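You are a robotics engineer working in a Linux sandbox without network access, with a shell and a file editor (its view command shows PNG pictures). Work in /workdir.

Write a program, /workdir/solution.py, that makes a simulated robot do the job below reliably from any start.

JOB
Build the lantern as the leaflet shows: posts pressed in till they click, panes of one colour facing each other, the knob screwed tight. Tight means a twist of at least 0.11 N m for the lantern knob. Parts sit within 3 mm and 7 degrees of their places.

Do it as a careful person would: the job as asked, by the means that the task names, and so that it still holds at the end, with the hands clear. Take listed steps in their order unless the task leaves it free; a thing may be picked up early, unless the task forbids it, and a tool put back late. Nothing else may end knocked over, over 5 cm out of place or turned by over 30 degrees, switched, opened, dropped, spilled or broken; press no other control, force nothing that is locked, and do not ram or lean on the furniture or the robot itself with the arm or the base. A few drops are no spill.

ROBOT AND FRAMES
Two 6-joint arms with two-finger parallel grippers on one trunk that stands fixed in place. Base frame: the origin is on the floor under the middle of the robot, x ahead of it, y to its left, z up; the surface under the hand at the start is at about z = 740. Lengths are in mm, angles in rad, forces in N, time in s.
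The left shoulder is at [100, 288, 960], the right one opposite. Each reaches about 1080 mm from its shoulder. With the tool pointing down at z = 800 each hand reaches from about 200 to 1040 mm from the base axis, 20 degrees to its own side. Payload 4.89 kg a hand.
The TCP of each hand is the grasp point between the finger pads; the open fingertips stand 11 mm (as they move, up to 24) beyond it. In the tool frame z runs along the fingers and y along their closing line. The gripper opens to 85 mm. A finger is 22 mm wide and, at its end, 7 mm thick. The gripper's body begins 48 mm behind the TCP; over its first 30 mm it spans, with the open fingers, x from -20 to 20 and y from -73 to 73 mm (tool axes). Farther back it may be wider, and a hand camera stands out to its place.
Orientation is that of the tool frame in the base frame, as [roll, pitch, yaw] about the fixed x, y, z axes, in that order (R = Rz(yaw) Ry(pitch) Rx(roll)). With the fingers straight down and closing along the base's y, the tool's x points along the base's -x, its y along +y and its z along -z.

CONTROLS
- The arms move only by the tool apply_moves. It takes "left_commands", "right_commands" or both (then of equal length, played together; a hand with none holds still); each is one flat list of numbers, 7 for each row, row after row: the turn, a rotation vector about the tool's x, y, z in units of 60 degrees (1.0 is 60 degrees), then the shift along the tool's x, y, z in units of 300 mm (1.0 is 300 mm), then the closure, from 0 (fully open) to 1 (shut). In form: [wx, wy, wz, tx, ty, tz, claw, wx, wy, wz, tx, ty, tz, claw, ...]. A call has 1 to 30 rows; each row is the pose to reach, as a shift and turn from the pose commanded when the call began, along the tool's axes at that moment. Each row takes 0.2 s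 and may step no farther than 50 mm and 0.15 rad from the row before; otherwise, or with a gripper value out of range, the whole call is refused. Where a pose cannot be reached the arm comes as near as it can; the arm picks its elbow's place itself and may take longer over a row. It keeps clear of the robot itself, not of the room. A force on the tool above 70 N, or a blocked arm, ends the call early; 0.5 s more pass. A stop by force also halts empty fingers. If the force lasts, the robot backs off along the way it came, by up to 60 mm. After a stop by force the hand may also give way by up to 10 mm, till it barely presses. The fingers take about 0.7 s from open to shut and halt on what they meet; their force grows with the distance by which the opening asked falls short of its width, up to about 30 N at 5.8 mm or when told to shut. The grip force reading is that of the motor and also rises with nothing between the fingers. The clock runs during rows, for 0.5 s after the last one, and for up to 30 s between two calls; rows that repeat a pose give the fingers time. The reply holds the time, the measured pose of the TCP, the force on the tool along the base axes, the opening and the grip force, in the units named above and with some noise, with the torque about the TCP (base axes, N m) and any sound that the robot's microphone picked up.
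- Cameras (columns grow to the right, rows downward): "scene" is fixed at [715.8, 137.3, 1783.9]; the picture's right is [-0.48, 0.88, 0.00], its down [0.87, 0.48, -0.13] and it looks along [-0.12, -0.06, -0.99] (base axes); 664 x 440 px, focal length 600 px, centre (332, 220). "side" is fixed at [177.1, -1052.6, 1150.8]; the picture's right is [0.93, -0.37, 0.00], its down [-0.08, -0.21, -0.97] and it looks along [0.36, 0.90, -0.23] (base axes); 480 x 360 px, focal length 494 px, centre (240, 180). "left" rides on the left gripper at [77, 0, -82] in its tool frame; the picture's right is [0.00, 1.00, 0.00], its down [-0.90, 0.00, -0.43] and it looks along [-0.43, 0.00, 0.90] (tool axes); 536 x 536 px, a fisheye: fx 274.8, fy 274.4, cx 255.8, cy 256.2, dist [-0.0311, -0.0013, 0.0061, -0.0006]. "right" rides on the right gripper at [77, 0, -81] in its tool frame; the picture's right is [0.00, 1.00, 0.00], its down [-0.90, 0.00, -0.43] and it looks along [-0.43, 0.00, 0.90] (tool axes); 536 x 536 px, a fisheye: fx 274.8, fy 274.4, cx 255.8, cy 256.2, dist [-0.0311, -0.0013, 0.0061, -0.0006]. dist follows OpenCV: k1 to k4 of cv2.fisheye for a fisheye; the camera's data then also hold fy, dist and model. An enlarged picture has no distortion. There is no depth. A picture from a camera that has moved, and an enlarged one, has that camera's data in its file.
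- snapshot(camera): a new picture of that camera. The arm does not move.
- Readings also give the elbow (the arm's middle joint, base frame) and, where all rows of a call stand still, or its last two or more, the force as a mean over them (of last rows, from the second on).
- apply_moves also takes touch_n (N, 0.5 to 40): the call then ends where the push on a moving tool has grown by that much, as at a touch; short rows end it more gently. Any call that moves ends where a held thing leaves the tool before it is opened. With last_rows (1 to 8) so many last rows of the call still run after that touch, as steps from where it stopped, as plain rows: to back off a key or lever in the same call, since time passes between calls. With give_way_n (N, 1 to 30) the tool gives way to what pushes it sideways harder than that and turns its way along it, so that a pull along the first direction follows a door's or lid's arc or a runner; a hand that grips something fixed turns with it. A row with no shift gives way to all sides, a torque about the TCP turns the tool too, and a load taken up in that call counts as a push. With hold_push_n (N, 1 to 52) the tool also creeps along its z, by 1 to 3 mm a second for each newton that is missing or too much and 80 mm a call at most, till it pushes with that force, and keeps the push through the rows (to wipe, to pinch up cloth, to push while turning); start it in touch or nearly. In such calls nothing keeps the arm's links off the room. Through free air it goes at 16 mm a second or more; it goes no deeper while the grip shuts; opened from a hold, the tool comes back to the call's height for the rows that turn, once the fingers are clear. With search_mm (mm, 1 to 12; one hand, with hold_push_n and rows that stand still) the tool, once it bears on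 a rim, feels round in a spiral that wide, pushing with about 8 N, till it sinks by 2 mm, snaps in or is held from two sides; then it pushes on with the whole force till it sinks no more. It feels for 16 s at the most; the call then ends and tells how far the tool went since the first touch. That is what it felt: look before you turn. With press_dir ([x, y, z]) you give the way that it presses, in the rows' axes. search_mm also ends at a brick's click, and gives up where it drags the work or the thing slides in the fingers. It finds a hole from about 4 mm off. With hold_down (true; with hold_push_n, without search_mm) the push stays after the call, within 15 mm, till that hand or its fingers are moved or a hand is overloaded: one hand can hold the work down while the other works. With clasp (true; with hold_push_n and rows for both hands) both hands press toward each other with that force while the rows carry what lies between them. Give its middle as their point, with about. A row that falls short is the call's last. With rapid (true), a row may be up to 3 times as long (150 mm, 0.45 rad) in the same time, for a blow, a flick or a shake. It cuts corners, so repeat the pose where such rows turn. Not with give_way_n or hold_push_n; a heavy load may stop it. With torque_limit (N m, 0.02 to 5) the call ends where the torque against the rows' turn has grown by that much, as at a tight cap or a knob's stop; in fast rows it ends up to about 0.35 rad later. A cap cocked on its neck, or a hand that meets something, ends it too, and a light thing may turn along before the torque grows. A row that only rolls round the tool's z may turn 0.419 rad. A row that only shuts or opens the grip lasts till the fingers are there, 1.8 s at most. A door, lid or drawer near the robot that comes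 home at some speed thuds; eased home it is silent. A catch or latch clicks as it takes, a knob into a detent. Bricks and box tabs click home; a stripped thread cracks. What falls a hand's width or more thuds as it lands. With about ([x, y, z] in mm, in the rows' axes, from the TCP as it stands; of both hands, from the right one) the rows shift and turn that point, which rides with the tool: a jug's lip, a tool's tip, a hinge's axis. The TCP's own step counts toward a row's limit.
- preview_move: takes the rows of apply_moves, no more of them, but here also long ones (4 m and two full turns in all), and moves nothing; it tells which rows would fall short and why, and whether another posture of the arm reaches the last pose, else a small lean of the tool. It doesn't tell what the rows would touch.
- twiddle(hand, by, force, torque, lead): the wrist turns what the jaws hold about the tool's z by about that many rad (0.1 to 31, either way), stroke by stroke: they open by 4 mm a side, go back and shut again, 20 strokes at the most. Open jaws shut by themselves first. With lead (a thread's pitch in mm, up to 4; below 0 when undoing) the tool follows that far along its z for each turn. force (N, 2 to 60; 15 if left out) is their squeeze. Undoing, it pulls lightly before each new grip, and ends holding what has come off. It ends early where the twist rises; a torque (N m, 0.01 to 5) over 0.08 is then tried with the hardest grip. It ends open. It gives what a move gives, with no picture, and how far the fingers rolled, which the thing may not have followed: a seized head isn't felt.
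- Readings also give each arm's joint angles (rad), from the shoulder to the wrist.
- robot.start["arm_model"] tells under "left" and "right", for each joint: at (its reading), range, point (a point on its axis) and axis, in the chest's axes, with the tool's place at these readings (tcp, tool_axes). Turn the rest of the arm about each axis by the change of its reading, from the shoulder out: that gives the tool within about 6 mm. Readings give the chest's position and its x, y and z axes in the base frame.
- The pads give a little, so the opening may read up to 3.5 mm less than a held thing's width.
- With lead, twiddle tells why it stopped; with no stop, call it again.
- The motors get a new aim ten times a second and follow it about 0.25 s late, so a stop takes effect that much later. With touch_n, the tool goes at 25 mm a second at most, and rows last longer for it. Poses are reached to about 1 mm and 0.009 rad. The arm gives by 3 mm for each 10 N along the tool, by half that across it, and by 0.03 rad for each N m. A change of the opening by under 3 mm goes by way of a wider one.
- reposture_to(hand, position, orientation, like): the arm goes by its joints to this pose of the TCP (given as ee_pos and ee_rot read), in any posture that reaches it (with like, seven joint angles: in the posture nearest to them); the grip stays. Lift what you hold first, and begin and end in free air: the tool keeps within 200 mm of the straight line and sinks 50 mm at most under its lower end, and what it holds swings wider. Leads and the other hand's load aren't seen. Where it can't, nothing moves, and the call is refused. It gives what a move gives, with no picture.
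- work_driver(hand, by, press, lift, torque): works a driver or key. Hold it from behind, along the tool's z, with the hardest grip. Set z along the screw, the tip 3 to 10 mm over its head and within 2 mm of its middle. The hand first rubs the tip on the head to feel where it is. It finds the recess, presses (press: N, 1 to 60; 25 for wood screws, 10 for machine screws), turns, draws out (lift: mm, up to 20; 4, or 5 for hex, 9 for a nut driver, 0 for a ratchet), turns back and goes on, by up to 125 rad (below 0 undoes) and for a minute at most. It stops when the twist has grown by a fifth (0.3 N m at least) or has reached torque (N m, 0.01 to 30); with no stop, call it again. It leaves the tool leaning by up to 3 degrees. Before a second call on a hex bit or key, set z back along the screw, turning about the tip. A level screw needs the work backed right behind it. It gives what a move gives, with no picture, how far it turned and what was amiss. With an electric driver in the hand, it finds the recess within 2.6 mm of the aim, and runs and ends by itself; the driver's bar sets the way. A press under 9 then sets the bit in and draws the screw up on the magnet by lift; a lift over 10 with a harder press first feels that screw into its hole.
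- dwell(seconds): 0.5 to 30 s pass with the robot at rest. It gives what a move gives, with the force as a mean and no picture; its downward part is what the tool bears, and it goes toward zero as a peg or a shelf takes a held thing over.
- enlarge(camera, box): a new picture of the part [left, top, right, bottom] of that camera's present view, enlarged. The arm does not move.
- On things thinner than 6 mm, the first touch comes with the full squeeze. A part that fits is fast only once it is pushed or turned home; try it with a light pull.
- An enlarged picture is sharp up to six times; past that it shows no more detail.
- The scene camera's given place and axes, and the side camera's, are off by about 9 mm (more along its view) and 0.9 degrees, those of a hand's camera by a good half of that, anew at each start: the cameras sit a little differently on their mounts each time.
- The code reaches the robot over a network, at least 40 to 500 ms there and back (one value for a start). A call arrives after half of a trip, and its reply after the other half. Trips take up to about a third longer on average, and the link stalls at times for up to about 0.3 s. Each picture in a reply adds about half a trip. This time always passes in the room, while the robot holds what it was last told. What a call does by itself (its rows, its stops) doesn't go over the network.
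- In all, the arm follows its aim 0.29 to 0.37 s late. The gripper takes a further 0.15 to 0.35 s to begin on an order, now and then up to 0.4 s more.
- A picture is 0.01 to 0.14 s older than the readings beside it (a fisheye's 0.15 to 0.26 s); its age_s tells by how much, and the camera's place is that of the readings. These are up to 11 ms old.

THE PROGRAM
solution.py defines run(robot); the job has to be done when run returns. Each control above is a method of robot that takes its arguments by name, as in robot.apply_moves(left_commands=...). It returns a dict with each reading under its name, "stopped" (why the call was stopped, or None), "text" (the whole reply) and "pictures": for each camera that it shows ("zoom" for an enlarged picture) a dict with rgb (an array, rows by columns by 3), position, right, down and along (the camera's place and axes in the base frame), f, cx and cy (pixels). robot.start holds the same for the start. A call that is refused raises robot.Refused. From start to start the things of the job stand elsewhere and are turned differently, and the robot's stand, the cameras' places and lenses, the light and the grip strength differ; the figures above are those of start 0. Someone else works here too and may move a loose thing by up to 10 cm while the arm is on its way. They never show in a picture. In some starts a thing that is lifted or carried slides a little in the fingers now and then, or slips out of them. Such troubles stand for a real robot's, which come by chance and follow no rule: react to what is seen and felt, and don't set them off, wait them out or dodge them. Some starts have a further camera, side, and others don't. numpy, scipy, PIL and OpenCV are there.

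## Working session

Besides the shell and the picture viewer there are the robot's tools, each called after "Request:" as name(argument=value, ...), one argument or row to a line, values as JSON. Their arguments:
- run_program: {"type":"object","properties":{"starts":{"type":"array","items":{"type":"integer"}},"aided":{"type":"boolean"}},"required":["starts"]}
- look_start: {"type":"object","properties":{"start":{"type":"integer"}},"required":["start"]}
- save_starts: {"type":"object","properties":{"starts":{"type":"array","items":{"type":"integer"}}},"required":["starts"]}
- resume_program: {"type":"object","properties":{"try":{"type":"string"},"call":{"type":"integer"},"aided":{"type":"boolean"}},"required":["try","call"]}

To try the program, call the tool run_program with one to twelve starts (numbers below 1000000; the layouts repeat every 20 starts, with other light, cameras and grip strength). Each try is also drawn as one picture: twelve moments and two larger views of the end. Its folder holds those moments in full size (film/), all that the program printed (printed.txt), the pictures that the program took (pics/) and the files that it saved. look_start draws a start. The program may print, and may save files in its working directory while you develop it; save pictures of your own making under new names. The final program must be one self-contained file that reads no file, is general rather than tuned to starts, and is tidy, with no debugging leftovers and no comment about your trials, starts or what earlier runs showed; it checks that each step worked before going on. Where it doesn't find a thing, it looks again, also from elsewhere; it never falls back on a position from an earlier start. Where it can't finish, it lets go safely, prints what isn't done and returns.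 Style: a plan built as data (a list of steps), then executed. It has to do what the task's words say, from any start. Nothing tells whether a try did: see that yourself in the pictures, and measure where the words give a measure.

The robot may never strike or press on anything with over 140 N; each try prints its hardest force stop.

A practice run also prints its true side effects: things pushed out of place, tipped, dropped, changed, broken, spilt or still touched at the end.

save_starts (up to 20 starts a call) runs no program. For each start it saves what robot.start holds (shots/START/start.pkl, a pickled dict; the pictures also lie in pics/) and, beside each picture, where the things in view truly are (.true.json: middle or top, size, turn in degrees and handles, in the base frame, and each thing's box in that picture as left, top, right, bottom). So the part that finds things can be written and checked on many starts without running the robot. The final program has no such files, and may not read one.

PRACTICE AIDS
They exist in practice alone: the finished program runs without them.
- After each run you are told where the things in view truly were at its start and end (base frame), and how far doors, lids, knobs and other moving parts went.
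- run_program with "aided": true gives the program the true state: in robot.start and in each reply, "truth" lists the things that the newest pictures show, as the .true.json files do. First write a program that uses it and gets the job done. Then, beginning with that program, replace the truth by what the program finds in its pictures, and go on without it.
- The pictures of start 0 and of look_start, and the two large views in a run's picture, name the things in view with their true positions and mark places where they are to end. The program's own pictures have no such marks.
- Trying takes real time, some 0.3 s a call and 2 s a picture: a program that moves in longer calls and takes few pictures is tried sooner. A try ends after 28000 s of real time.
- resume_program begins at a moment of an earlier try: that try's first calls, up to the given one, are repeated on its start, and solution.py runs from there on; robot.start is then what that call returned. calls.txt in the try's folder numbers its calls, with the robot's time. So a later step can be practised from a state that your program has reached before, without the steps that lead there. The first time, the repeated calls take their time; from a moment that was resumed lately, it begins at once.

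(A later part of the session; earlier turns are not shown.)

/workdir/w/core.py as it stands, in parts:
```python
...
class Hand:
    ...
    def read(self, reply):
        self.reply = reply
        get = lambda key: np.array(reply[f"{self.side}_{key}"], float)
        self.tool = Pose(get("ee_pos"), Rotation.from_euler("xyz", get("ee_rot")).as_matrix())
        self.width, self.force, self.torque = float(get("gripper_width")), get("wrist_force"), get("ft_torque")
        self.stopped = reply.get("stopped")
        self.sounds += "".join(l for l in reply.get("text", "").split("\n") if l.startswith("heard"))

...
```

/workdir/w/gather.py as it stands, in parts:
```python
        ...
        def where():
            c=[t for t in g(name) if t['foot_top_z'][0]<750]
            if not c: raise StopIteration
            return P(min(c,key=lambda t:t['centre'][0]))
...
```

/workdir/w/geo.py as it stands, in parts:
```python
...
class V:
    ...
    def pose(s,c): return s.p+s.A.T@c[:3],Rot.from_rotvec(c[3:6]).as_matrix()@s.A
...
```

Request:
run_program(
  starts=[0,3],
  aided=true,
)

```text
start 0: the program ran to its end; ended at 310 s after 190 calls; force stops 0; side effects: none; picture: runs/011_start0/film.png
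truly, at the start (base frame, mm): lantern base middle [663.0, 15.0, 755.0], turned -5.0 degrees; candle dish middle [485.0, 212.0, 748.0], turned -102.0 degrees; beeswax candle middle [478.0, 70.0, 769.0], turned -143.0 degrees; orange pane middle [602.0, 303.0, 794.0], turned -77.0 degrees; orange pane middle [691.0, 324.0, 794.0], turned -77.0 degrees; green pane middle [646.0, 314.0, 794.0], turned -77.0 degrees; green pane middle [736.0, 335.0, 794.0], turned -77.0 degrees; lantern frame middle [648.0, -160.0, 746.0], turned -25.0 degrees; lantern hood middle [482.0, -75.0, 769.0], turned 62.0 degrees; lantern post middle [612.0, 152.0, 806.0], turned -82.0 degrees; lantern post middle [658.0, 158.0, 806.0], turned -82.0 degrees; lantern post middle [703.0, 165.0, 806.0], turned -82.0 degrees; lantern post middle [749.0, 171.0, 806.0], turned -82.0 degrees; lantern knob middle [731.0, -291.0, 754.0], turned 136.0 degrees; pane holder middle [669.0, 319.0, 752.0], turned 13.0 degrees; post holder middle [680.0, 162.0, 748.0], turned 8.0 degrees
truly, at the end (base frame, mm): lantern base middle [663.0, 15.0, 755.0], turned -5.0 degrees; candle dish middle [485.0, 212.0, 748.0], turned -102.0 degrees; beeswax candle middle [478.0, 70.0, 769.0], turned -143.0 degrees; orange pane middle [602.0, 303.0, 794.0], turned -77.0 degrees; orange pane middle [691.0, 324.0, 794.0], turned -77.0 degrees; green pane middle [646.0, 314.0, 794.0], turned -77.0 degrees; green pane middle [736.0, 335.0, 794.0], turned -77.0 degrees; lantern frame middle [648.0, -160.0, 746.0], turned -25.0 degrees; lantern hood middle [482.0, -75.0, 769.0], turned 62.0 degrees; lantern post middle [612.0, 152.0, 806.0], turned -82.0 degrees; lantern post middle [658.0, 158.0, 806.0], turned -82.0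 degrees; lantern post middle [703.0, 165.0, 806.0], turned -82.0 degrees; lantern post middle [749.0, 171.0, 806.0], turned -82.0 degrees; lantern knob middle [731.0, -291.0, 754.0], turned 136.0 degrees; pane holder middle [669.0, 319.0, 752.0], turned 13.0 degrees; carousel vane middle [634.0, -373.0, 763.0], turned 90.0 degrees
0 far mean [ 0.17 -0.16  0.13] sd [0.84 1.   1.04] max lat 2.3 rot sd [2.5 2.4 2.3]
1 hover mean [ 0.26 -0.18 -0.17] sd [0.82 0.7  1.01] max lat 2.2 rot sd [1.9 1.8 2. ]
A2 mean [ 0.54 -0.28  0.21] sd [0.46 0.39 0.31] max lat 1.1 rot sd [2.1 2.2 1.5]
A3 mean [ 0.55 -0.08  0.04] sd [0.36 0.27 0.56] max lat 1.0 rot sd [1.9 2.4 1.5]
A4 mean [ 0.5  -0.04  0.08] sd [0.38 0.34 0.53] max lat 1.3 rot sd [2.1 2.2 1.5]
B2 mean [ 0.18 -0.31  0.27] sd [0.47 0.4  0.41] max lat 1.2 rot sd [1.8 1.5 2.1]
B3 mean [ 0.04 -0.26 -0.11] sd [0.28 0.35 0.57] max lat 1.0 rot sd [1.8 1.  2.1]
B4 mean [ 0.46 -0.12 -0.07] sd [0.25 0.52 0.38] max lat 1.0 rot sd [1.6 1.4 2.1]
C2 mean [ 0.47 -0.17  0.  ] sd [0.43 0.25 0.38] max lat 1.4 rot sd [1.5 2.1 2.1]
C3 mean [ 0.71 -0.18  0.28] sd [0.44 0.39 0.22] max lat 1.7 rot sd [1.5 2.  2.1]
C4 mean [ 0.54 -0.32  0.17] sd [0.56 0.45 0.43] max lat 1.5 rot sd [1.4 2.  2.1]

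start 3: the program ran to its end; ended at 357 s after 190 calls; force stops 0; side effects: none; picture: runs/011_start3/film.png
truly, at the start (base frame, mm): lantern base middle [729.0, 74.0, 755.0], turned 25.0 degrees; candle dish middle [564.0, 122.0, 748.0], turned -12.0 degrees; beeswax candle middle [484.0, 169.0, 769.0], turned 112.0 degrees; orange pane middle [597.0, 326.0, 794.0], turned -54.0 degrees; orange pane middle [672.0, 380.0, 794.0], turned -54.0 degrees; green pane middle [634.0, 353.0, 794.0], turned -54.0 degrees; green pane middle [709.0, 406.0, 794.0], turned -54.0 degrees; lantern frame middle [669.0, -185.0, 746.0], turned 98.0 degrees; lantern hood middle [496.0, -24.0, 769.0], turned -15.0 degrees; lantern post middle [599.0, 234.0, 806.0], turned -90.0 degrees; lantern post middle [645.0, 234.0, 806.0], turned -90.0 degrees; lantern post middle [691.0, 234.0, 806.0], turned -90.0 degrees; lantern post middle [737.0, 234.0, 806.0], turned -90.0 degrees; lantern knob middle [497.0, -178.0, 754.0], turned 142.0 degrees; pane holder middle [653.0, 366.0, 752.0], turned 36.0 degrees; carousel vane middle [538.0, -323.0, 763.0], turned 90.0 degrees
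truly, at the end (base frame, mm): lantern base middle [729.0, 74.0, 755.0], turned 25.0 degrees; candle dish middle [564.0, 122.0, 748.0], turned -12.0 degrees; beeswax candle middle [484.0, 169.0, 769.0], turned 112.0 degrees; orange pane middle [597.0, 326.0, 794.0], turned -54.0 degrees; orange pane middle [672.0, 380.0, 794.0], turned -54.0 degrees; green pane middle [634.0, 353.0, 794.0], turned -54.0 degrees; green pane middle [709.0, 406.0, 794.0], turned -54.0 degrees; lantern frame middle [669.0, -185.0, 746.0], turned 98.0 degrees; lantern hood middle [496.0, -24.0, 769.0], turned -15.0 degrees; lantern post middle [599.0, 234.0, 806.0], turned -90.0 degrees; lantern post middle [645.0, 234.0, 806.0], turned -90.0 degrees; lantern post middle [691.0, 234.0, 806.0], turned -90.0 degrees; lantern post middle [737.0, 234.0, 806.0], turned -90.0 degrees; lantern knob middle [497.0, -178.0, 754.0], turned 142.0 degrees; carousel vane middle [634.0, -323.0, 763.0], turned 90.0 degrees; carousel vane middle [586.0, -323.0, 763.0], turned 90.0 degrees
0 far mean [ 0.1   0.14 -0.42] sd [1.34 1.38 1.41] max lat 3.5 rot sd [2.2 2.4 2.2]
1 hover mean [-0.2  -0.05  0.17] sd [1.23 1.06 1.07] max lat 3.3 rot sd [1.8 1.4 2.2]
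A2 mean [0.07 0.08 0.23] sd [0.47 0.53 0.45] max lat 1.1 rot sd [1.7 1.7 2.1]
A3 mean [ 0.25  0.23 -0.13] sd [0.43 0.49 0.46] max lat 1.6 rot sd [1.8 1.7 2.1]
A4 mean [ 0.51 -0.09  0.  ] sd [0.39 0.59 0.56] max lat 1.5 rot sd [1.6 1.8 2.1]
B2 mean [-0.19  0.41  0.47] sd [0.31 0.4  0.56] max lat 1.1 rot sd [2.  1.8 2.7]
B3 mean [-0.07  0.39  0.12] sd [0.41 0.44 0.61] max lat 1.3 rot sd [1.6 1.8 2.7]
B4 mean [-0.08  0.48  0.1 ] sd [0.49 0.46 0.46] max lat 1.2 rot sd [1.6 1.8 2.7]
C2 mean [0.19 0.2  0.16] sd [0.53 0.52 0.52] max lat 1.2 rot sd [1.4 1.7 1.7]
C3 mean [0.32 0.01 0.05] sd [0.64 0.5  0.22] max lat 1.2 rot sd [1.3 1.8 1.7]
C4 mean [ 0.27 -0.1  -0.24] sd [0.43 0.48 0.43] max lat 1.4 rot sd [1.3 1.6 1.7]
```

```bash
cd /workdir; cat > w/show.py <<'E'
import sys,pickle,cv2,numpy as np
def montage(ims,n,size=380,out='w/a.png'):
    o=[]
    for t,im in ims:
        im=cv2.resize(np.ascontiguousarray(im[...,::-1]),(size,size),interpolation=cv2.INTER_AREA); cv2.putText(im,t,(4,14),0,.5,(0,0,255),1); o.append(im)
    while len(o)%n: o.append(o[0]*0)
    cv2.imwrite(out,np.vstack([np.hstack(o[k:k+n]) for k in range(0,len(o),n)]))
def load(run):
    D=pickle.load(open(f'runs/{run}/views.pkl','rb'))
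    for v in D['views']: v['pic']['rgb']=cv2.imdecode(v['pic']['rgb'],1)
    return D
if __name__=='__main__':
    V=load(sys.argv[1])['views']
    if len(sys.argv)<3: print([(i,v['tag']) for i,v in enumerate(V)])
    else: montage([(f"{i} {V[int(i)]['tag']}",V[int(i)]['pic']['rgb']) for i in sys.argv[4:]],int(sys.argv[2]),int(sys.argv[3]))
E
python3 w/show.py 009_start2 | tr -d "'()" ; python3 w/show.py 009_start2 4 350 14 15 17 18 21 22 24 25 28 29 31 32 35 36 38 39
```

```text
[0, start, 1, start, 2, calib, 3, calib, 4, calib, 5, calib, 6, calib, 7, survey, 8, calib, 9, calib, 10, calib, 11, calib, 12, calib, 13, survey, 14, dish look, 15, dish at, 16, dish shut, 17, dish wide, 18, dish held, 19, dish seated, 20, dish after, 21, candle look, 22, candle at, 23, candle shut, 24, candle wide, 25, candle held, 26, candle seated, 27, candle after, 28, post look, 29, post at, 30, post shut, 31, post wide, 32, post held, 33, post seated, 34, post after, 35, post look, 36, post at, 37, post shut, 38, post wide, 39, post held, 40, post seated, 41, post after, 42, post look, 43, post at, 44, post shut, 45, post wide, 46, post held, 47, post seated, 48, post after, 49, post look, 50, post at, 51, post shut, 52, post wide, 53, post held, 54, post seated, 55, post after, 56, orange look, 57, orange at, 58, orange shut, 59, orange wide, 60, orange held, 61, orange seated, 62, orange after, 63, green look, 64, green at, 65, green shut, 66, green wide, 67, green held, 68, green seated, 69, green after, 70, orange look, 71, orange at, 72, orange shut, 73, orange wide, 74, orange held, 75, orange seated, 76, orange after, 77, green look, 78, green at, 79, green shut, 80, green wide, 81, green held, 82, green seated, 83, green after, 84, frame look, 85, frame at, 86, frame shut, 87, frame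 aside, 88, frame wide, 89, frame held, 90, frame seated, 91, frame after, 92, hood look, 93, hood at, 94, hood shut, 95, hood wide, 96, hood held, 97, hood seated, 98, hood after, 99, knob look, 100, knob at, 101, knob shut, 102, lost]
```

View /workdir/w/a.png

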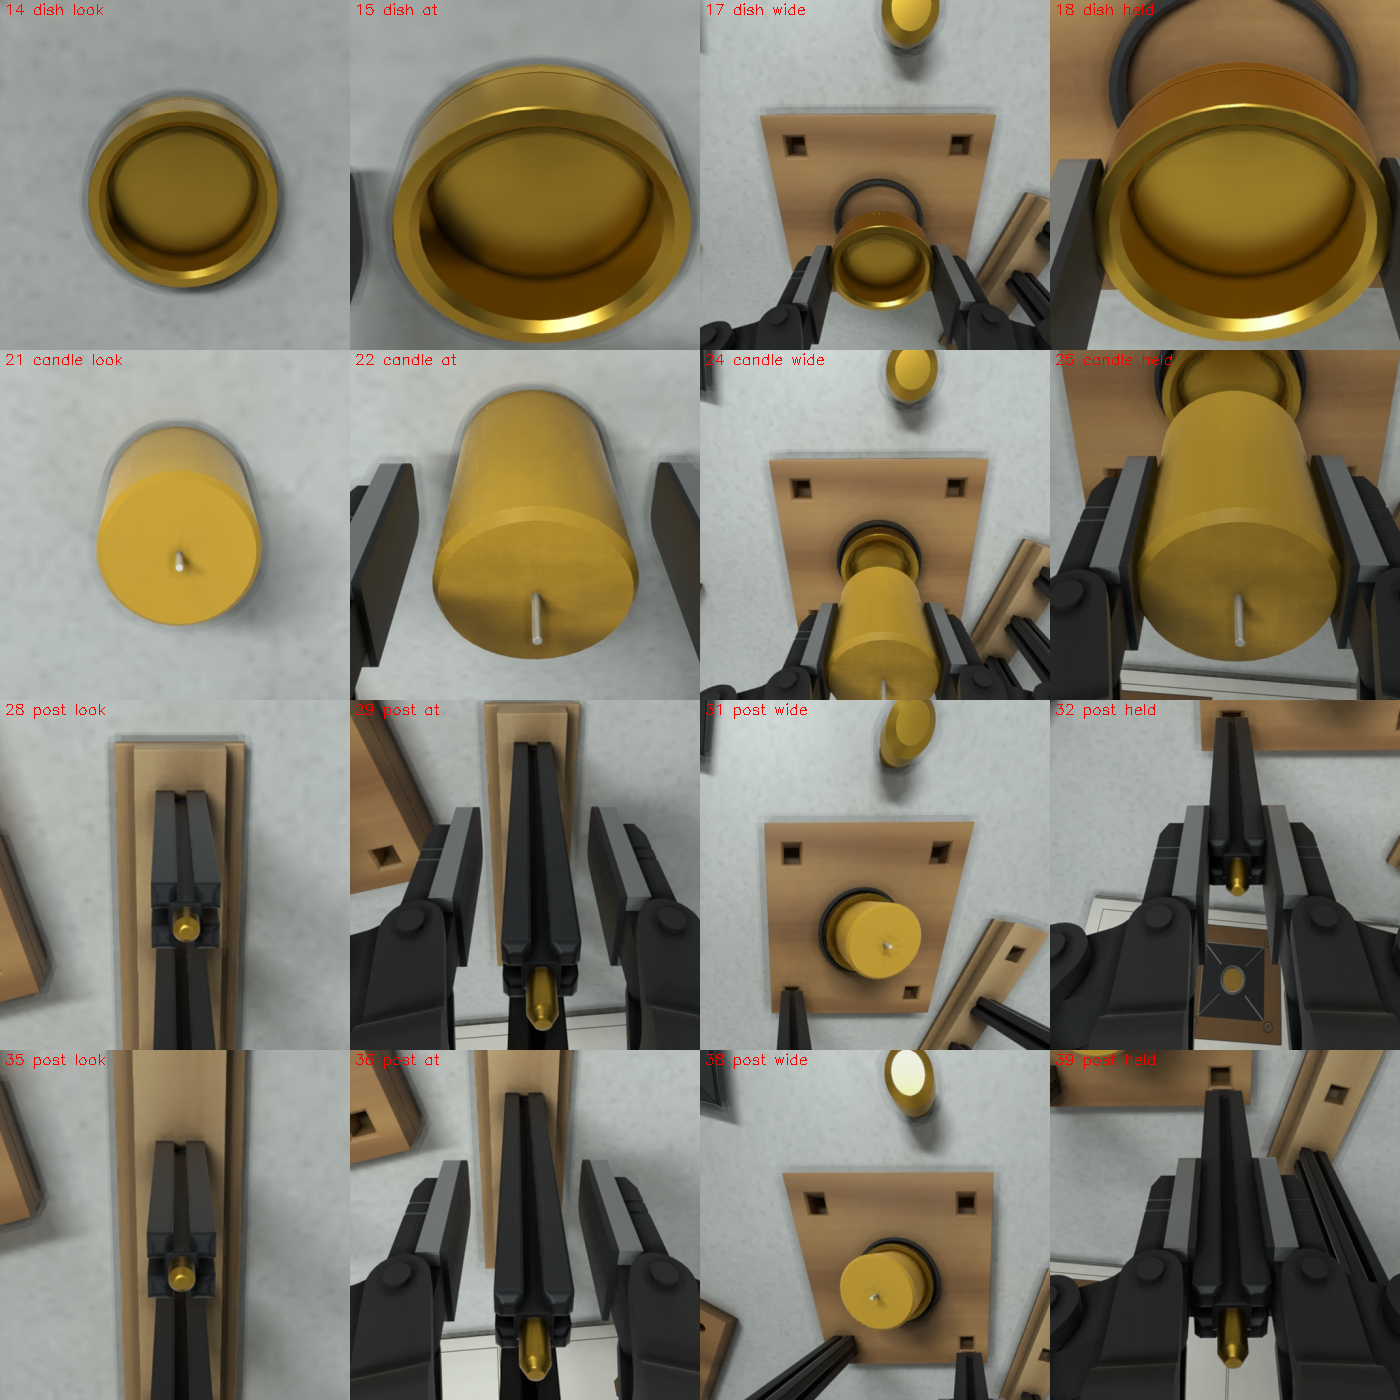

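```bash
cd /workdir; python3 w/show.py 009_start2 4 350 56 57 59 60 63 64 73 74 84 85 87 89 92 95 97 99
```

```text
(no output)
```

View /workdir/w/a.png

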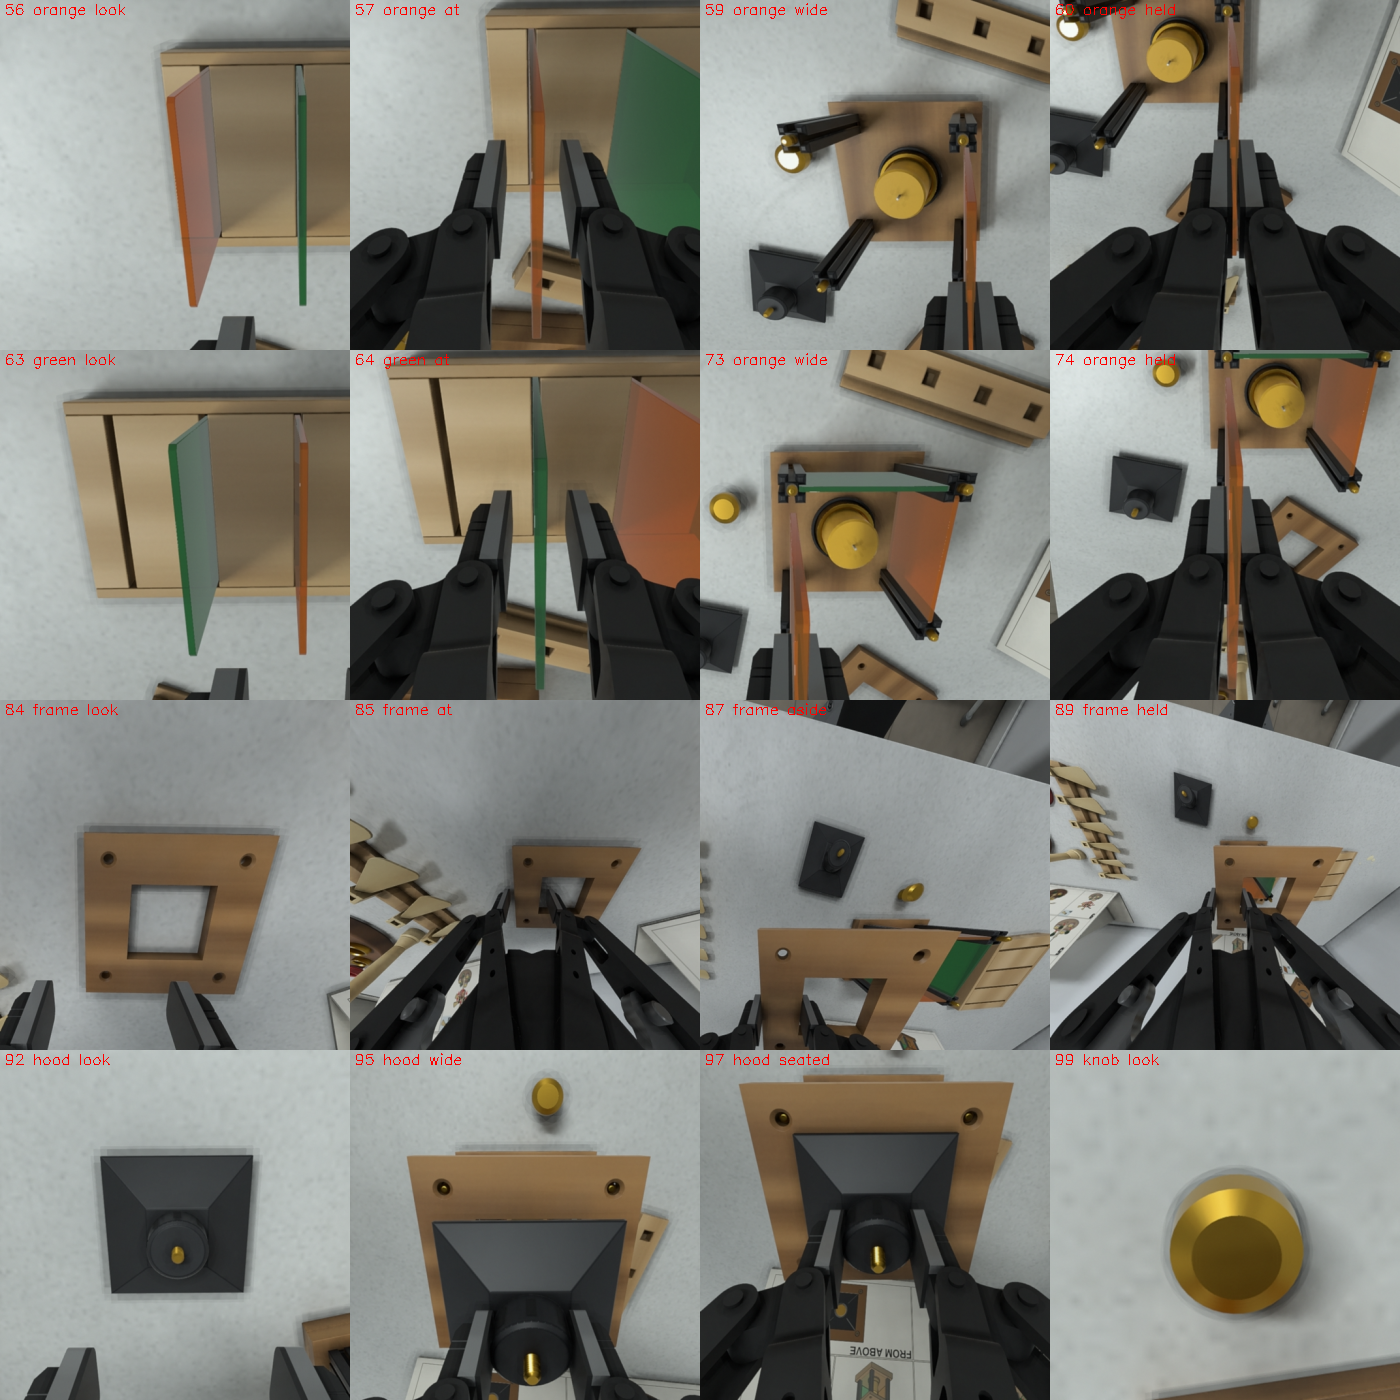

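```bash
cd /workdir; mkdir -p src; cat > src/a_geometry.py <<'E'
"""Builds the candle lantern with the two hand cameras, touch and the microphone.

Each part is found by matching a model of its outline to the pictures. The hand looks before it grips,
measures how the part sits in the fingers, lowers it by touch and looks again to check the result.
Lengths are in mm, angles in rad, forces in N.
"""
from dataclasses import dataclass, field

import cv2
import numpy as np
from scipy.ndimage import gaussian_filter1d, map_coordinates
from scipy.spatial.transform import Rotation

UP = np.array([0.0, 0.0, 1.0])
QUARTER = np.pi / 2


class Trouble(Exception):
    """Something did not go as planned."""


# ---------------------------------------------------------------- geometry

def turn(vector):
    return cv2.Rodrigues(np.array(vector, float))[0]


def turn_of(matrix):
    return Rotation.from_matrix(matrix).as_rotvec()


def spin(yaw):
    return turn([0, 0, yaw])


def pointing_down(yaw):
    return spin(yaw) @ np.diag([-1.0, 1.0, -1.0])


def nearest(angle, period, wanted=0.0):
    """The angle nearest to the wanted one that differs from the given one by whole periods."""
    return wanted + (angle - wanted + period / 2) % period - period / 2


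def apart(a, b):
    return float(np.hypot(a[0] - b[0], a[1] - b[1]))


class Pose:
    """A rigid placement: position p and rotation R."""

    def __init__(self, p=(0, 0, 0), R=None):
        self.p = np.array(p, float)
        self.R = np.eye(3) if R is None else R

    def __call__(self, points):
        return np.asarray(points, float) @ self.R.T + self.p

    def __mul__(self, other):
        return Pose(self(other.p), self.R @ other.R)

    def inverse(self):
        return Pose(-self.p @ self.R, self.R.T)

    def shifted(self, by):
        return Pose(self.p + by, self.R)

    def at_height(self, z):
        return Pose([self.p[0], self.p[1], z], self.R)

    def nudged(self, x, pivot=(0, 0, 0)):
        """Shifted by x[:3] and turned by x[3:] about the pivot, all in its own axes."""
        R = turn(x[3:6])
        return self * Pose(x[:3] + pivot - R @ pivot, R)

    @property
    def yaw(self):
        return float(np.arctan2(-self.R[0, 1], self.R[1, 1]))


def box(x, y, z):
    """Corners of a box; each argument is a half size or a (from, to) pair."""
    x, y, z = ((-v, v) if np.isscalar(v) else v for v in (x, y, z))
    return np.array([[a, b, c] for a in x for b in y for c in z], float)


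def drum(radius, z):
    angles = np.arange(12) * np.pi / 6
    return np.array([[radius * np.cos(a), radius * np.sin(a), c] for a in angles for c in z])


E
cat > src/b_models.py <<'E'
# ---------------------------------------------------------------- outlines of the parts

# Colour measures from white-balanced red, green, blue and their sum: about 1 on the part, 0 around it.
TINTS = {
    "wood": lambda r, g, b, s: ((r - b) / s - 0.04) / 0.13,
    "brass": lambda r, g, b, s: ((g - b) / s - 0.11) / 0.12,
    "orange": lambda r, g, b, s: ((r - g) / s - 0.11) / 0.10,
    "green": lambda r, g, b, s: (g - r) / s / 0.12,
    "dark": lambda r, g, b, s: (0.75 - 1.5 * r + 0.5 * b) / 0.4,
    "light": lambda r, g, b, s: (r + g) / 0.4,
}
# An edge shows only if the face beside it is seen at the right slant (sine of the viewing angle).
TOP, FOOT, BACK, ALWAYS = (-1.0, 0.3), (0.17, 1.0), (-1.0, 0.05), (-1.0, 1.0)


@dataclass
class Edge:
    """Points along an edge, with its direction and the way from the part to its surroundings."""
    points: np.ndarray
    along: np.ndarray
    outward: np.ndarray
    tint: str
    slant: tuple
    front: np.ndarray = None

    def placed(self, pose):
        front = None if self.front is None else pose.R @ self.front
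        return Edge(pose(self.points), self.along @ pose.R.T, self.outward @ pose.R.T, self.tint, self.slant, front)


def line(a, b, outward, tint, slant, front=None):
    a, b = np.array(a, float), np.array(b, float)
    length = np.linalg.norm(b - a)
    count = max(4, int(length / 4))
    points = a + np.outer((np.arange(count) + 0.5) / count, b - a)
    return [Edge(points, np.tile((b - a) / length, (count, 1)), np.tile(np.array(outward, float), (count, 1)),
                 tint, slant, front)]


def circle(radius, z, tint, slant):
    angles = np.linspace(0, 2 * np.pi, max(20, int(2.5 * radius)), endpoint=False)
    outward = np.c_[np.cos(angles), np.sin(angles), 0 * angles]
    return [Edge(outward * radius + z * UP, np.cross(UP, outward), outward, tint, slant)]


def rectangle(half_x, half_y, z, tint, slant, hole=False):
    edges = []
    for k, (out, span) in enumerate([(half_x, half_y), (half_y, half_x)] * 2):
        span -= min(0.25 * span, 2.0)
        side = line([out, -span, z], [out, span, z], [-1 if hole else 1, 0, 0], tint, slant)
        edges += placed(side, Pose(R=spin(k * QUARTER)))
    return edges


def uprights(half_x, half_y, low, high, tint):
    edges = []
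    for x in (-1, 1):
        for y in (-1, 1):
            ends = [x * half_x, y * half_y, low], [x * half_x, y * half_y, high]
            edges += line(*ends, [x, 0, 0], tint, BACK, np.array([0.0, y, 0]))
            edges += line(*ends, [0, y, 0], tint, BACK, np.array([x, 0.0, 0]))
    return edges


def placed(edges, pose):
    return [edge.placed(pose) for edge in edges]


def block(half_x, half_y, low, high, tint, hole=False):
    return rectangle(half_x, half_y, high, tint, TOP, hole) + rectangle(half_x, half_y, low, tint, FOOT, hole)


def cylinder(radius, low, high, tint):
    return circle(radius, high, tint, TOP) + circle(radius, low, tint, FOOT)


def pin(low, high):
    return circle(3, low + 0.2, "brass", FOOT) + circle(3, high - 2.0, "brass", TOP)


def pane_edges(tint):
    return (rectangle(1.5, 43.5, 97, tint, BACK) + uprights(1.5, 43.5, 25, 95, tint))


E
cat > src/c_vision.py <<'E'
# ---------------------------------------------------------------- vision

def camera_pose(picture):
    u, _, v = np.linalg.svd(np.array([picture[key] for key in ("right", "down", "along")]).T)
    return Pose(picture["position"], u @ v)


def pixels(lens, points):
    """Pixel coordinates of points given in the camera's frame."""
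    x, y, z = np.moveaxis(points, -1, 0)
    if lens.get("dist") is None:
        scale = 1 / np.maximum(z, 1.0)
    else:
        radius = np.hypot(x, y) + 1e-9
        angle = np.arctan2(radius, z)
        scale = angle * (1 + sum(k * angle ** (2 * i + 2) for i, k in enumerate(lens["dist"]))) / radius
    return np.stack([lens["cx"] + lens["f"] * x * scale, lens["cy"] + lens.get("fy", lens["f"]) * y * scale], -1)


class View:
    """A picture with the camera's pose, its colour measures and the regions that are hidden."""

    def __init__(self, picture, camera, white):
        self.lens, self.camera = picture, camera
        self.rgb = (picture["rgb"] / white).astype(np.float32)
        self.clear = np.zeros(self.rgb.shape[:2], np.uint8)
        self.clear[3:-3, 3:-3] = 1
        if picture.get("dist") is not None:
            rows, columns = np.indices(self.clear.shape)
            self.clear[np.hypot(columns - picture["cx"], rows - picture["cy"]) > 280] = 0
        self.tints = {}

    def tint(self, name):
        if name not in self.tints:
            r, g, b = cv2.split(cv2.GaussianBlur(self.rgb, (0, 0), 0.6))
            self.tints[name] = TINTS[name](r, g, b, r + g + b + 0.2)
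        return self.tints[name]

    def project(self, points):
        return pixels(self.lens, self.camera.inverse()(points))

    def without(self, solids):
        """The same view with the regions covered by these convex solids (world points) marked hidden."""
        view = copy.copy(self)
        view.clear = self.clear.copy()
        for corners in solids:
            hull = cv2.convexHull(np.clip(self.project(corners), -9000, 9000).astype(np.int32))
            cv2.fillConvexPoly(view.clear, hull, 0)
        return view

    def shows(self, uv):
        return map_coordinates(self.clear, [uv[..., 1], uv[..., 0]], order=0) > 0

    def flat(self, image, xs, ys, z):
        """The image resampled on a level grid at height z, and where that grid is in view."""
        uv = self.project(np.stack([*np.meshgrid(xs, ys, indexing="ij"), np.full((len(xs), len(ys)), z)], -1))
        uv = uv.astype(np.float32)
        return cv2.remap(image, uv, None, cv2.INTER_LINEAR), cv2.remap(self.clear, uv, None, cv2.INTER_NEAREST)


def candidates(view, edges, centre, radius, yaws, cell, count=3):
    """The likeliest upright poses of an outline within the radius round the centre, best first."""
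    pad = int(max(np.hypot(*edge.points[:, :2].T).max() for edge in edges) / cell) + 4
    steps = np.arange(-int(radius / cell) - pad, int(radius / cell) + pad + 1) * cell
    xs, ys, size = centre[0] + steps, centre[1] + steps, len(steps) - 2 * pad
    slopes, scores = {}, np.zeros((len(yaws), size, size), np.float32)
    for edge in edges:
        for point, outward in list(zip(edge.points, edge.outward))[::2]:
            key = edge.tint, round(point[2] / cell)
            if key not in slopes:
                level, seen = view.flat(np.clip(view.tint(edge.tint), 0, 1), xs, ys, centre[2] + point[2])
                level = cv2.GaussianBlur(level, (0, 0), 1.0)
                slopes[key] = [-slope * seen for slope in np.gradient(level)]
            for score, yaw in zip(scores, yaws):
                c, s = np.cos(yaw), np.sin(yaw)
                i, j = (pad + round(v / cell) for v in (c * point[0] - s * point[1], s * point[0] + c * point[1]))
                for slope, share in zip(slopes[key], (c * outward[0] - s * outward[1], s * outward[0] + c * outward[1])):
                    score += np.float32(share) * slope[i:i + size, j:j + size]
    best, found = scores.max(0), []
    for _ in range(count):
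        i, j = np.unravel_index(best.argmax(), best.shape)
        found.append(Pose([xs[pad + i], ys[pad + j], centre[2]], spin(yaws[scores[:, i, j].argmax()])))
        cv2.circle(best, (int(j), int(i)), 6, -1.0, -1)
    return found


def match(view, edges, pose, reach):
    """Looks across each visible edge point for the colour step; pose is the part's in the camera's frame.

    Gives the points, the steps' pixels, the normals in mm per pixel, and the steps' strengths.
    """
    eye, rows = pose.inverse().p, []
    for tint in {edge.tint for edge in edges}:
        shown = []
        for edge in (edge for edge in edges if edge.tint == tint):
            ray = eye - edge.points
            slant = (ray * edge.outward).sum(1) / np.linalg.norm(ray, axis=1)
            keep = (slant > edge.slant[0]) & (slant < edge.slant[1]) & (edge.front is None or ray @ edge.front > 0)
            shown.append(np.stack([edge.points, edge.along, edge.outward], 1)[keep])
        points, along, outward = np.concatenate(shown).transpose(1, 0, 2)
        uv = pixels(view.lens, pose(points))
        tangent = pixels(view.lens, pose(points + 0.1 * along)) - uv
        tangent /= np.linalg.norm(tangent, axis=1, keepdims=True)
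        normal = tangent[:, ::-1] * [1, -1]
        normal *= np.sign(((pixels(view.lens, pose(points + 0.1 * outward)) - uv) * normal).sum(1))[:, None]
        keep = view.shows(uv - 3 * normal) & view.shows(uv + 3 * normal)
        if not keep.any():
            continue
        points, uv, tangent, normal = points[keep], uv[keep], tangent[keep], normal[keep]
        scale = np.linalg.norm(eye - points, axis=1) / view.lens["f"]
        if view.lens.get("dist") is None:
            scale *= pose(points)[:, 2] / np.linalg.norm(eye - points, axis=1)
        span = np.maximum(reach / scale, 2.0)[:, None]
        offsets = np.arange(-int(span.max()) - 5, int(span.max()) + 5.1, 0.5)
        spots = uv[:, None, None] + offsets[:, None, None] * normal[:, None, None] \
            + np.arange(-1.5, 2)[:, None] * tangent[:, None, None]
        profile = map_coordinates(view.tint(tint), [spots[..., 1], spots[..., 0]], order=1, mode="nearest").mean(2)
        drop = -9 * gaussian_filter1d(profile, 2.0, axis=1, order=1)
        peaks = (drop >= np.roll(drop, 1, 1)) & (drop >= np.roll(drop, -1, 1)) & (abs(offsets) <= span)
        merit = np.where(peaks, np.minimum(drop, 1.5) * (1 - 0.5 * (offsets / span) ** 2), 0)
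        each, i = np.arange(len(uv)), np.clip(merit.argmax(1), 1, len(offsets) - 2)
        before, peak, after = drop[each, i - 1], drop[each, i], drop[each, i + 1]
        offset = offsets[i] + np.clip(0.25 * (before - after) / np.minimum(before - 2 * peak + after, -1e-6), -0.5, 0.5)
        strength = np.clip((peak - 0.1) / 0.3, 0, 1) * (merit[each, i] > 0)
        rows.append((points, uv + offset[:, None] * normal, normal * scale[:, None], strength))
    return [np.concatenate(column) for column in zip(*rows)] if rows else None


def adjust(views, edges, poses_for, spread, reach):
    """Finds the numbers x, expected near 0 with the given spread, that lay the edges on the pictures.

    poses_for(x) gives the part's pose in each view's camera frame. Also gives the share of edge points that agree.
    """
    spread = np.array(spread, float)
    x, free, agreement = np.zeros(len(spread)), np.flatnonzero(spread), 0.0
    for span in (reach, max(reach / 2, 1.0), max(reach / 4, 1.0), 1.0):
        matches = [match(view, edges, pose, span) for view, pose in zip(views, poses_for(x))]
        if None in matches:
            return x, 0.0

        def misses(x):
            return np.concatenate([((pixels(view.lens, pose(points)) - spots) * normals).sum(1) for
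                                   view, pose, (points, spots, normals, _) in zip(views, poses_for(x), matches)])

        strength = np.concatenate([m[3] for m in matches])
        pixel = np.concatenate([np.linalg.norm(m[2], axis=1) for m in matches])
        start, miss = x.copy(), misses(x)
        slope = np.array([(misses(x + 1e-3 * spread * (np.arange(len(x)) == k)) - miss) / 1e-3 for k in free]).T
        for width in (span, span / 2, span / 3, span / 4):
            left = miss + slope @ ((x - start)[free] / spread[free])
            weight = strength / (1 + (left / np.maximum(width, 0.5 * pixel)) ** 2) ** 2 / 0.3 ** 2
            step = np.linalg.solve(slope.T * weight @ slope + np.eye(len(free)),
                                   -slope.T @ (weight * left) - x[free] / spread[free])
            x[free] += step * spread[free]
        agreement = (strength * np.exp(-0.5 * (misses(x) / np.maximum(0.4, 0.7 * pixel)) ** 2)).sum() / max(len(miss), 12)
    return x, float(agreement)


def fit(view, edges, guess, spread, reach=4.0, pivot=(0, 0, 0)):
    """The pose near the guess that fits the picture, and the share of the outline that agrees."""
    seen = view.camera.inverse() * guess
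    x, agreement = adjust([view], edges, lambda x: [seen.nudged(x, pivot)], spread, reach)
    return guess.nudged(x, pivot), agreement


E
sed -i 's/^from dataclasses import dataclass, field/import copy\nfrom dataclasses import dataclass/' src/a_geometry.py
cat > w/vt.py <<'E'
# offline test bench
import sys,pickle,time; sys.path.insert(0,'w')
exec(''.join(open(f'src/{n}.py').read() for n in('a_geometry','b_models','c_vision')))
from show import load,montage
np.set_printoptions(linewidth=200,precision=2,suppress=True)
BASE=block(64.9,64.9,0,25.7,'wood')+cylinder(28.7,25.7,31,'dark')
def tp(t): return Pose([*t['centre'][:2],t['foot_top_z'][0]],spin(np.radians(t['yaw'])))
def gripper_solids(w):
    tip=24-(57.15-np.sqrt(57.15**2-(w/2-5)**2)); out=[box(20,47,(-110,-47))]
    for s in(-1,1):
        out.append(box(12,(s*(w/2-.5),s*(w/2+10)),(tip+1,tip-40)))
        out.append(np.r_[box(15,(s*(w/2+2),s*(w/2+26)),(tip-36,tip-50)),box(21,(s*5,s*68),(-60,-80))])
    return out
def white_of(pic):
    v=View(pic,camera_pose(pic),1.0); im,seen=v.flat(v.rgb,np.arange(330,760,8.),np.arange(-450,450,8.),740)
    c=im[seen>0]; c=c[c.sum(1)>np.median(c.sum(1))*.8]; return np.median(c,0)
class Run:
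    def __init__(s,name):
        s.D=load(name); s.V=s.D['views']; s.white={}; s.corr={}; s.mount={}
        for v in s.V:
            if v['tag']=='start': s.white[v['side']]=white_of(v['pic']); s.mount[v['side']]=Pose(v['p'],v['R']).inverse()*camera_pose(v['pic'])
        for side in s.white:
            s.corr[side]=Pose(); I=[i for i,v in enumerate(s.V) if v['tag']=='calib' and v['side']==side]
            views=[s.view(i) for i in I]; b=s.truth(I[0],'lantern base')[0]
            b,_=fit(views[0],BASE,candidates(views[0],BASE,b.p,30,b.yaw+np.arange(-3,4)*.03,1.5,1)[0],[9,9,0,0,0,.1])
            x,q=adjust(views,BASE,lambda x:[v.camera.nudged(x[:6]).inverse()*b.nudged(x[6:]) for v in views],[6,6,8,.015,.015,.015,15,15,5,0,0,.05],16)
            s.corr[side]=Pose().nudged(x[:6]); b=b.nudged(x[6:]); s.table=b.p[2]
            print(name,side,'white',s.white[side],'corr',x[:3],np.degrees(x[3:6]),'base',b.p,round(np.degrees(b.yaw),2),'q',round(q,2),'true',s.truth(I[0],'lantern base')[0].p)
    def tool(s,i): v=s.V[i]; return camera_pose(v['pic'])*s.mount[v['side']].inverse()
    def view(s,i):
        v=s.V[i]; w=View(v['pic'],camera_pose(v['pic'])*s.corr[v['side']],s.white[v['side']]); T=s.tool(i)
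        return w.without([T(c) for c in gripper_solids(v['width'])])
    def truth(s,i,n): return [tp(t) for t in s.V[i]['truth'] if t['name']==n]
def draw(view,edges,pose,reach=1.5):
    im=view.lens['rgb'].copy(); im[view.clear==0]=im[view.clear==0]//2+np.array([0,0,90],np.uint8); im=cv2.resize(im,None,fx=2,fy=2)
    c=view.camera.inverse()*pose; m=match(view,edges,c,reach)
    if m:
        uv=pixels(view.lens,c(m[0])); d=((uv-m[1])*m[2]).sum(1)
        for p,s,e in zip(uv,m[3],d): cv2.circle(im,(int(2*p[0]+1),int(2*p[1]+1)),3,(0,255,0) if s>.5 and abs(e)<.4 else (0,255,255) if s>.5 else (255,0,0),-1)
    return im
def groups(view,edges,pose,reach=1.5):
    o=[]; c=view.camera.inverse()*pose
    for k,e in enumerate(edges):
        m=match(view,[e],c,reach)
        if m:
            d=-((pixels(view.lens,c(m[0]))-m[1])*m[2]).sum(1); g=m[3]>.5
            o.append(f'{k}:{g.sum()}/{len(g)}'+(f'({np.median(d[g]):+.2f})' if g.any() else ''))
    return ' '.join(o)
E
cat > w/t1.py <<'E'
exec(open('w/vt.py').read())
t=time.time(); R=Run('009_start2'); print(time.time()-t)
ims=[]
for i in (3,4,5):
    v=R.view(i); p,q=fit(v,BASE,R.truth(i,'lantern base')[0],[9,9,0,0,0,.1]); print(i,p.p,q,groups(v,BASE,p)); ims.append((str(i),draw(v,BASE,p)))
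for i in (7,13,18): ims.append((str(i),draw(R.view(i),BASE,R.truth(i,'lantern base')[0])))
montage(ims,3,450)
E
python3 w/t1.py
```

```text
009_start2 right white [151.   155.35 155.31] corr [-5.06 -1.72  7.68] [ 0.24 -0.22 -0.16] base [669.19  35.43 737.68] -81.28 q 0.73 true [668.  35. 740.]
009_start2 left white [179.95 186.35 183.2 ] corr [-2.98  0.58 11.44] [0.69 0.17 0.89] base [668.39  35.04 740.47] -81.73 q 0.78 true [668.  35. 740.]
1.740128993988037
3 [669.14  34.76 740.  ] 0.6616881765034001 0:31/31(-0.78) 1:31/31(-0.42) 2:31/31(-0.42) 3:31/31(-0.36) 8:70/71(+0.13)
4 [669.36  34.68 740.  ] 0.5291440729487469 0:31/31(-0.52) 1:31/31(-0.92) 2:31/31(-0.43) 3:31/31(-0.04) 8:71/71(+0.45) 9:16/16(-0.07)
5 [668.36  35.54 740.  ] 0.4653022878001071 0:27/31(-0.53) 1:26/31(-0.66) 2:25/31(-0.43) 3:28/31(-0.35) 7:17/31(-0.67) 8:59/60(-0.10) 9:20/20(-0.18)
```

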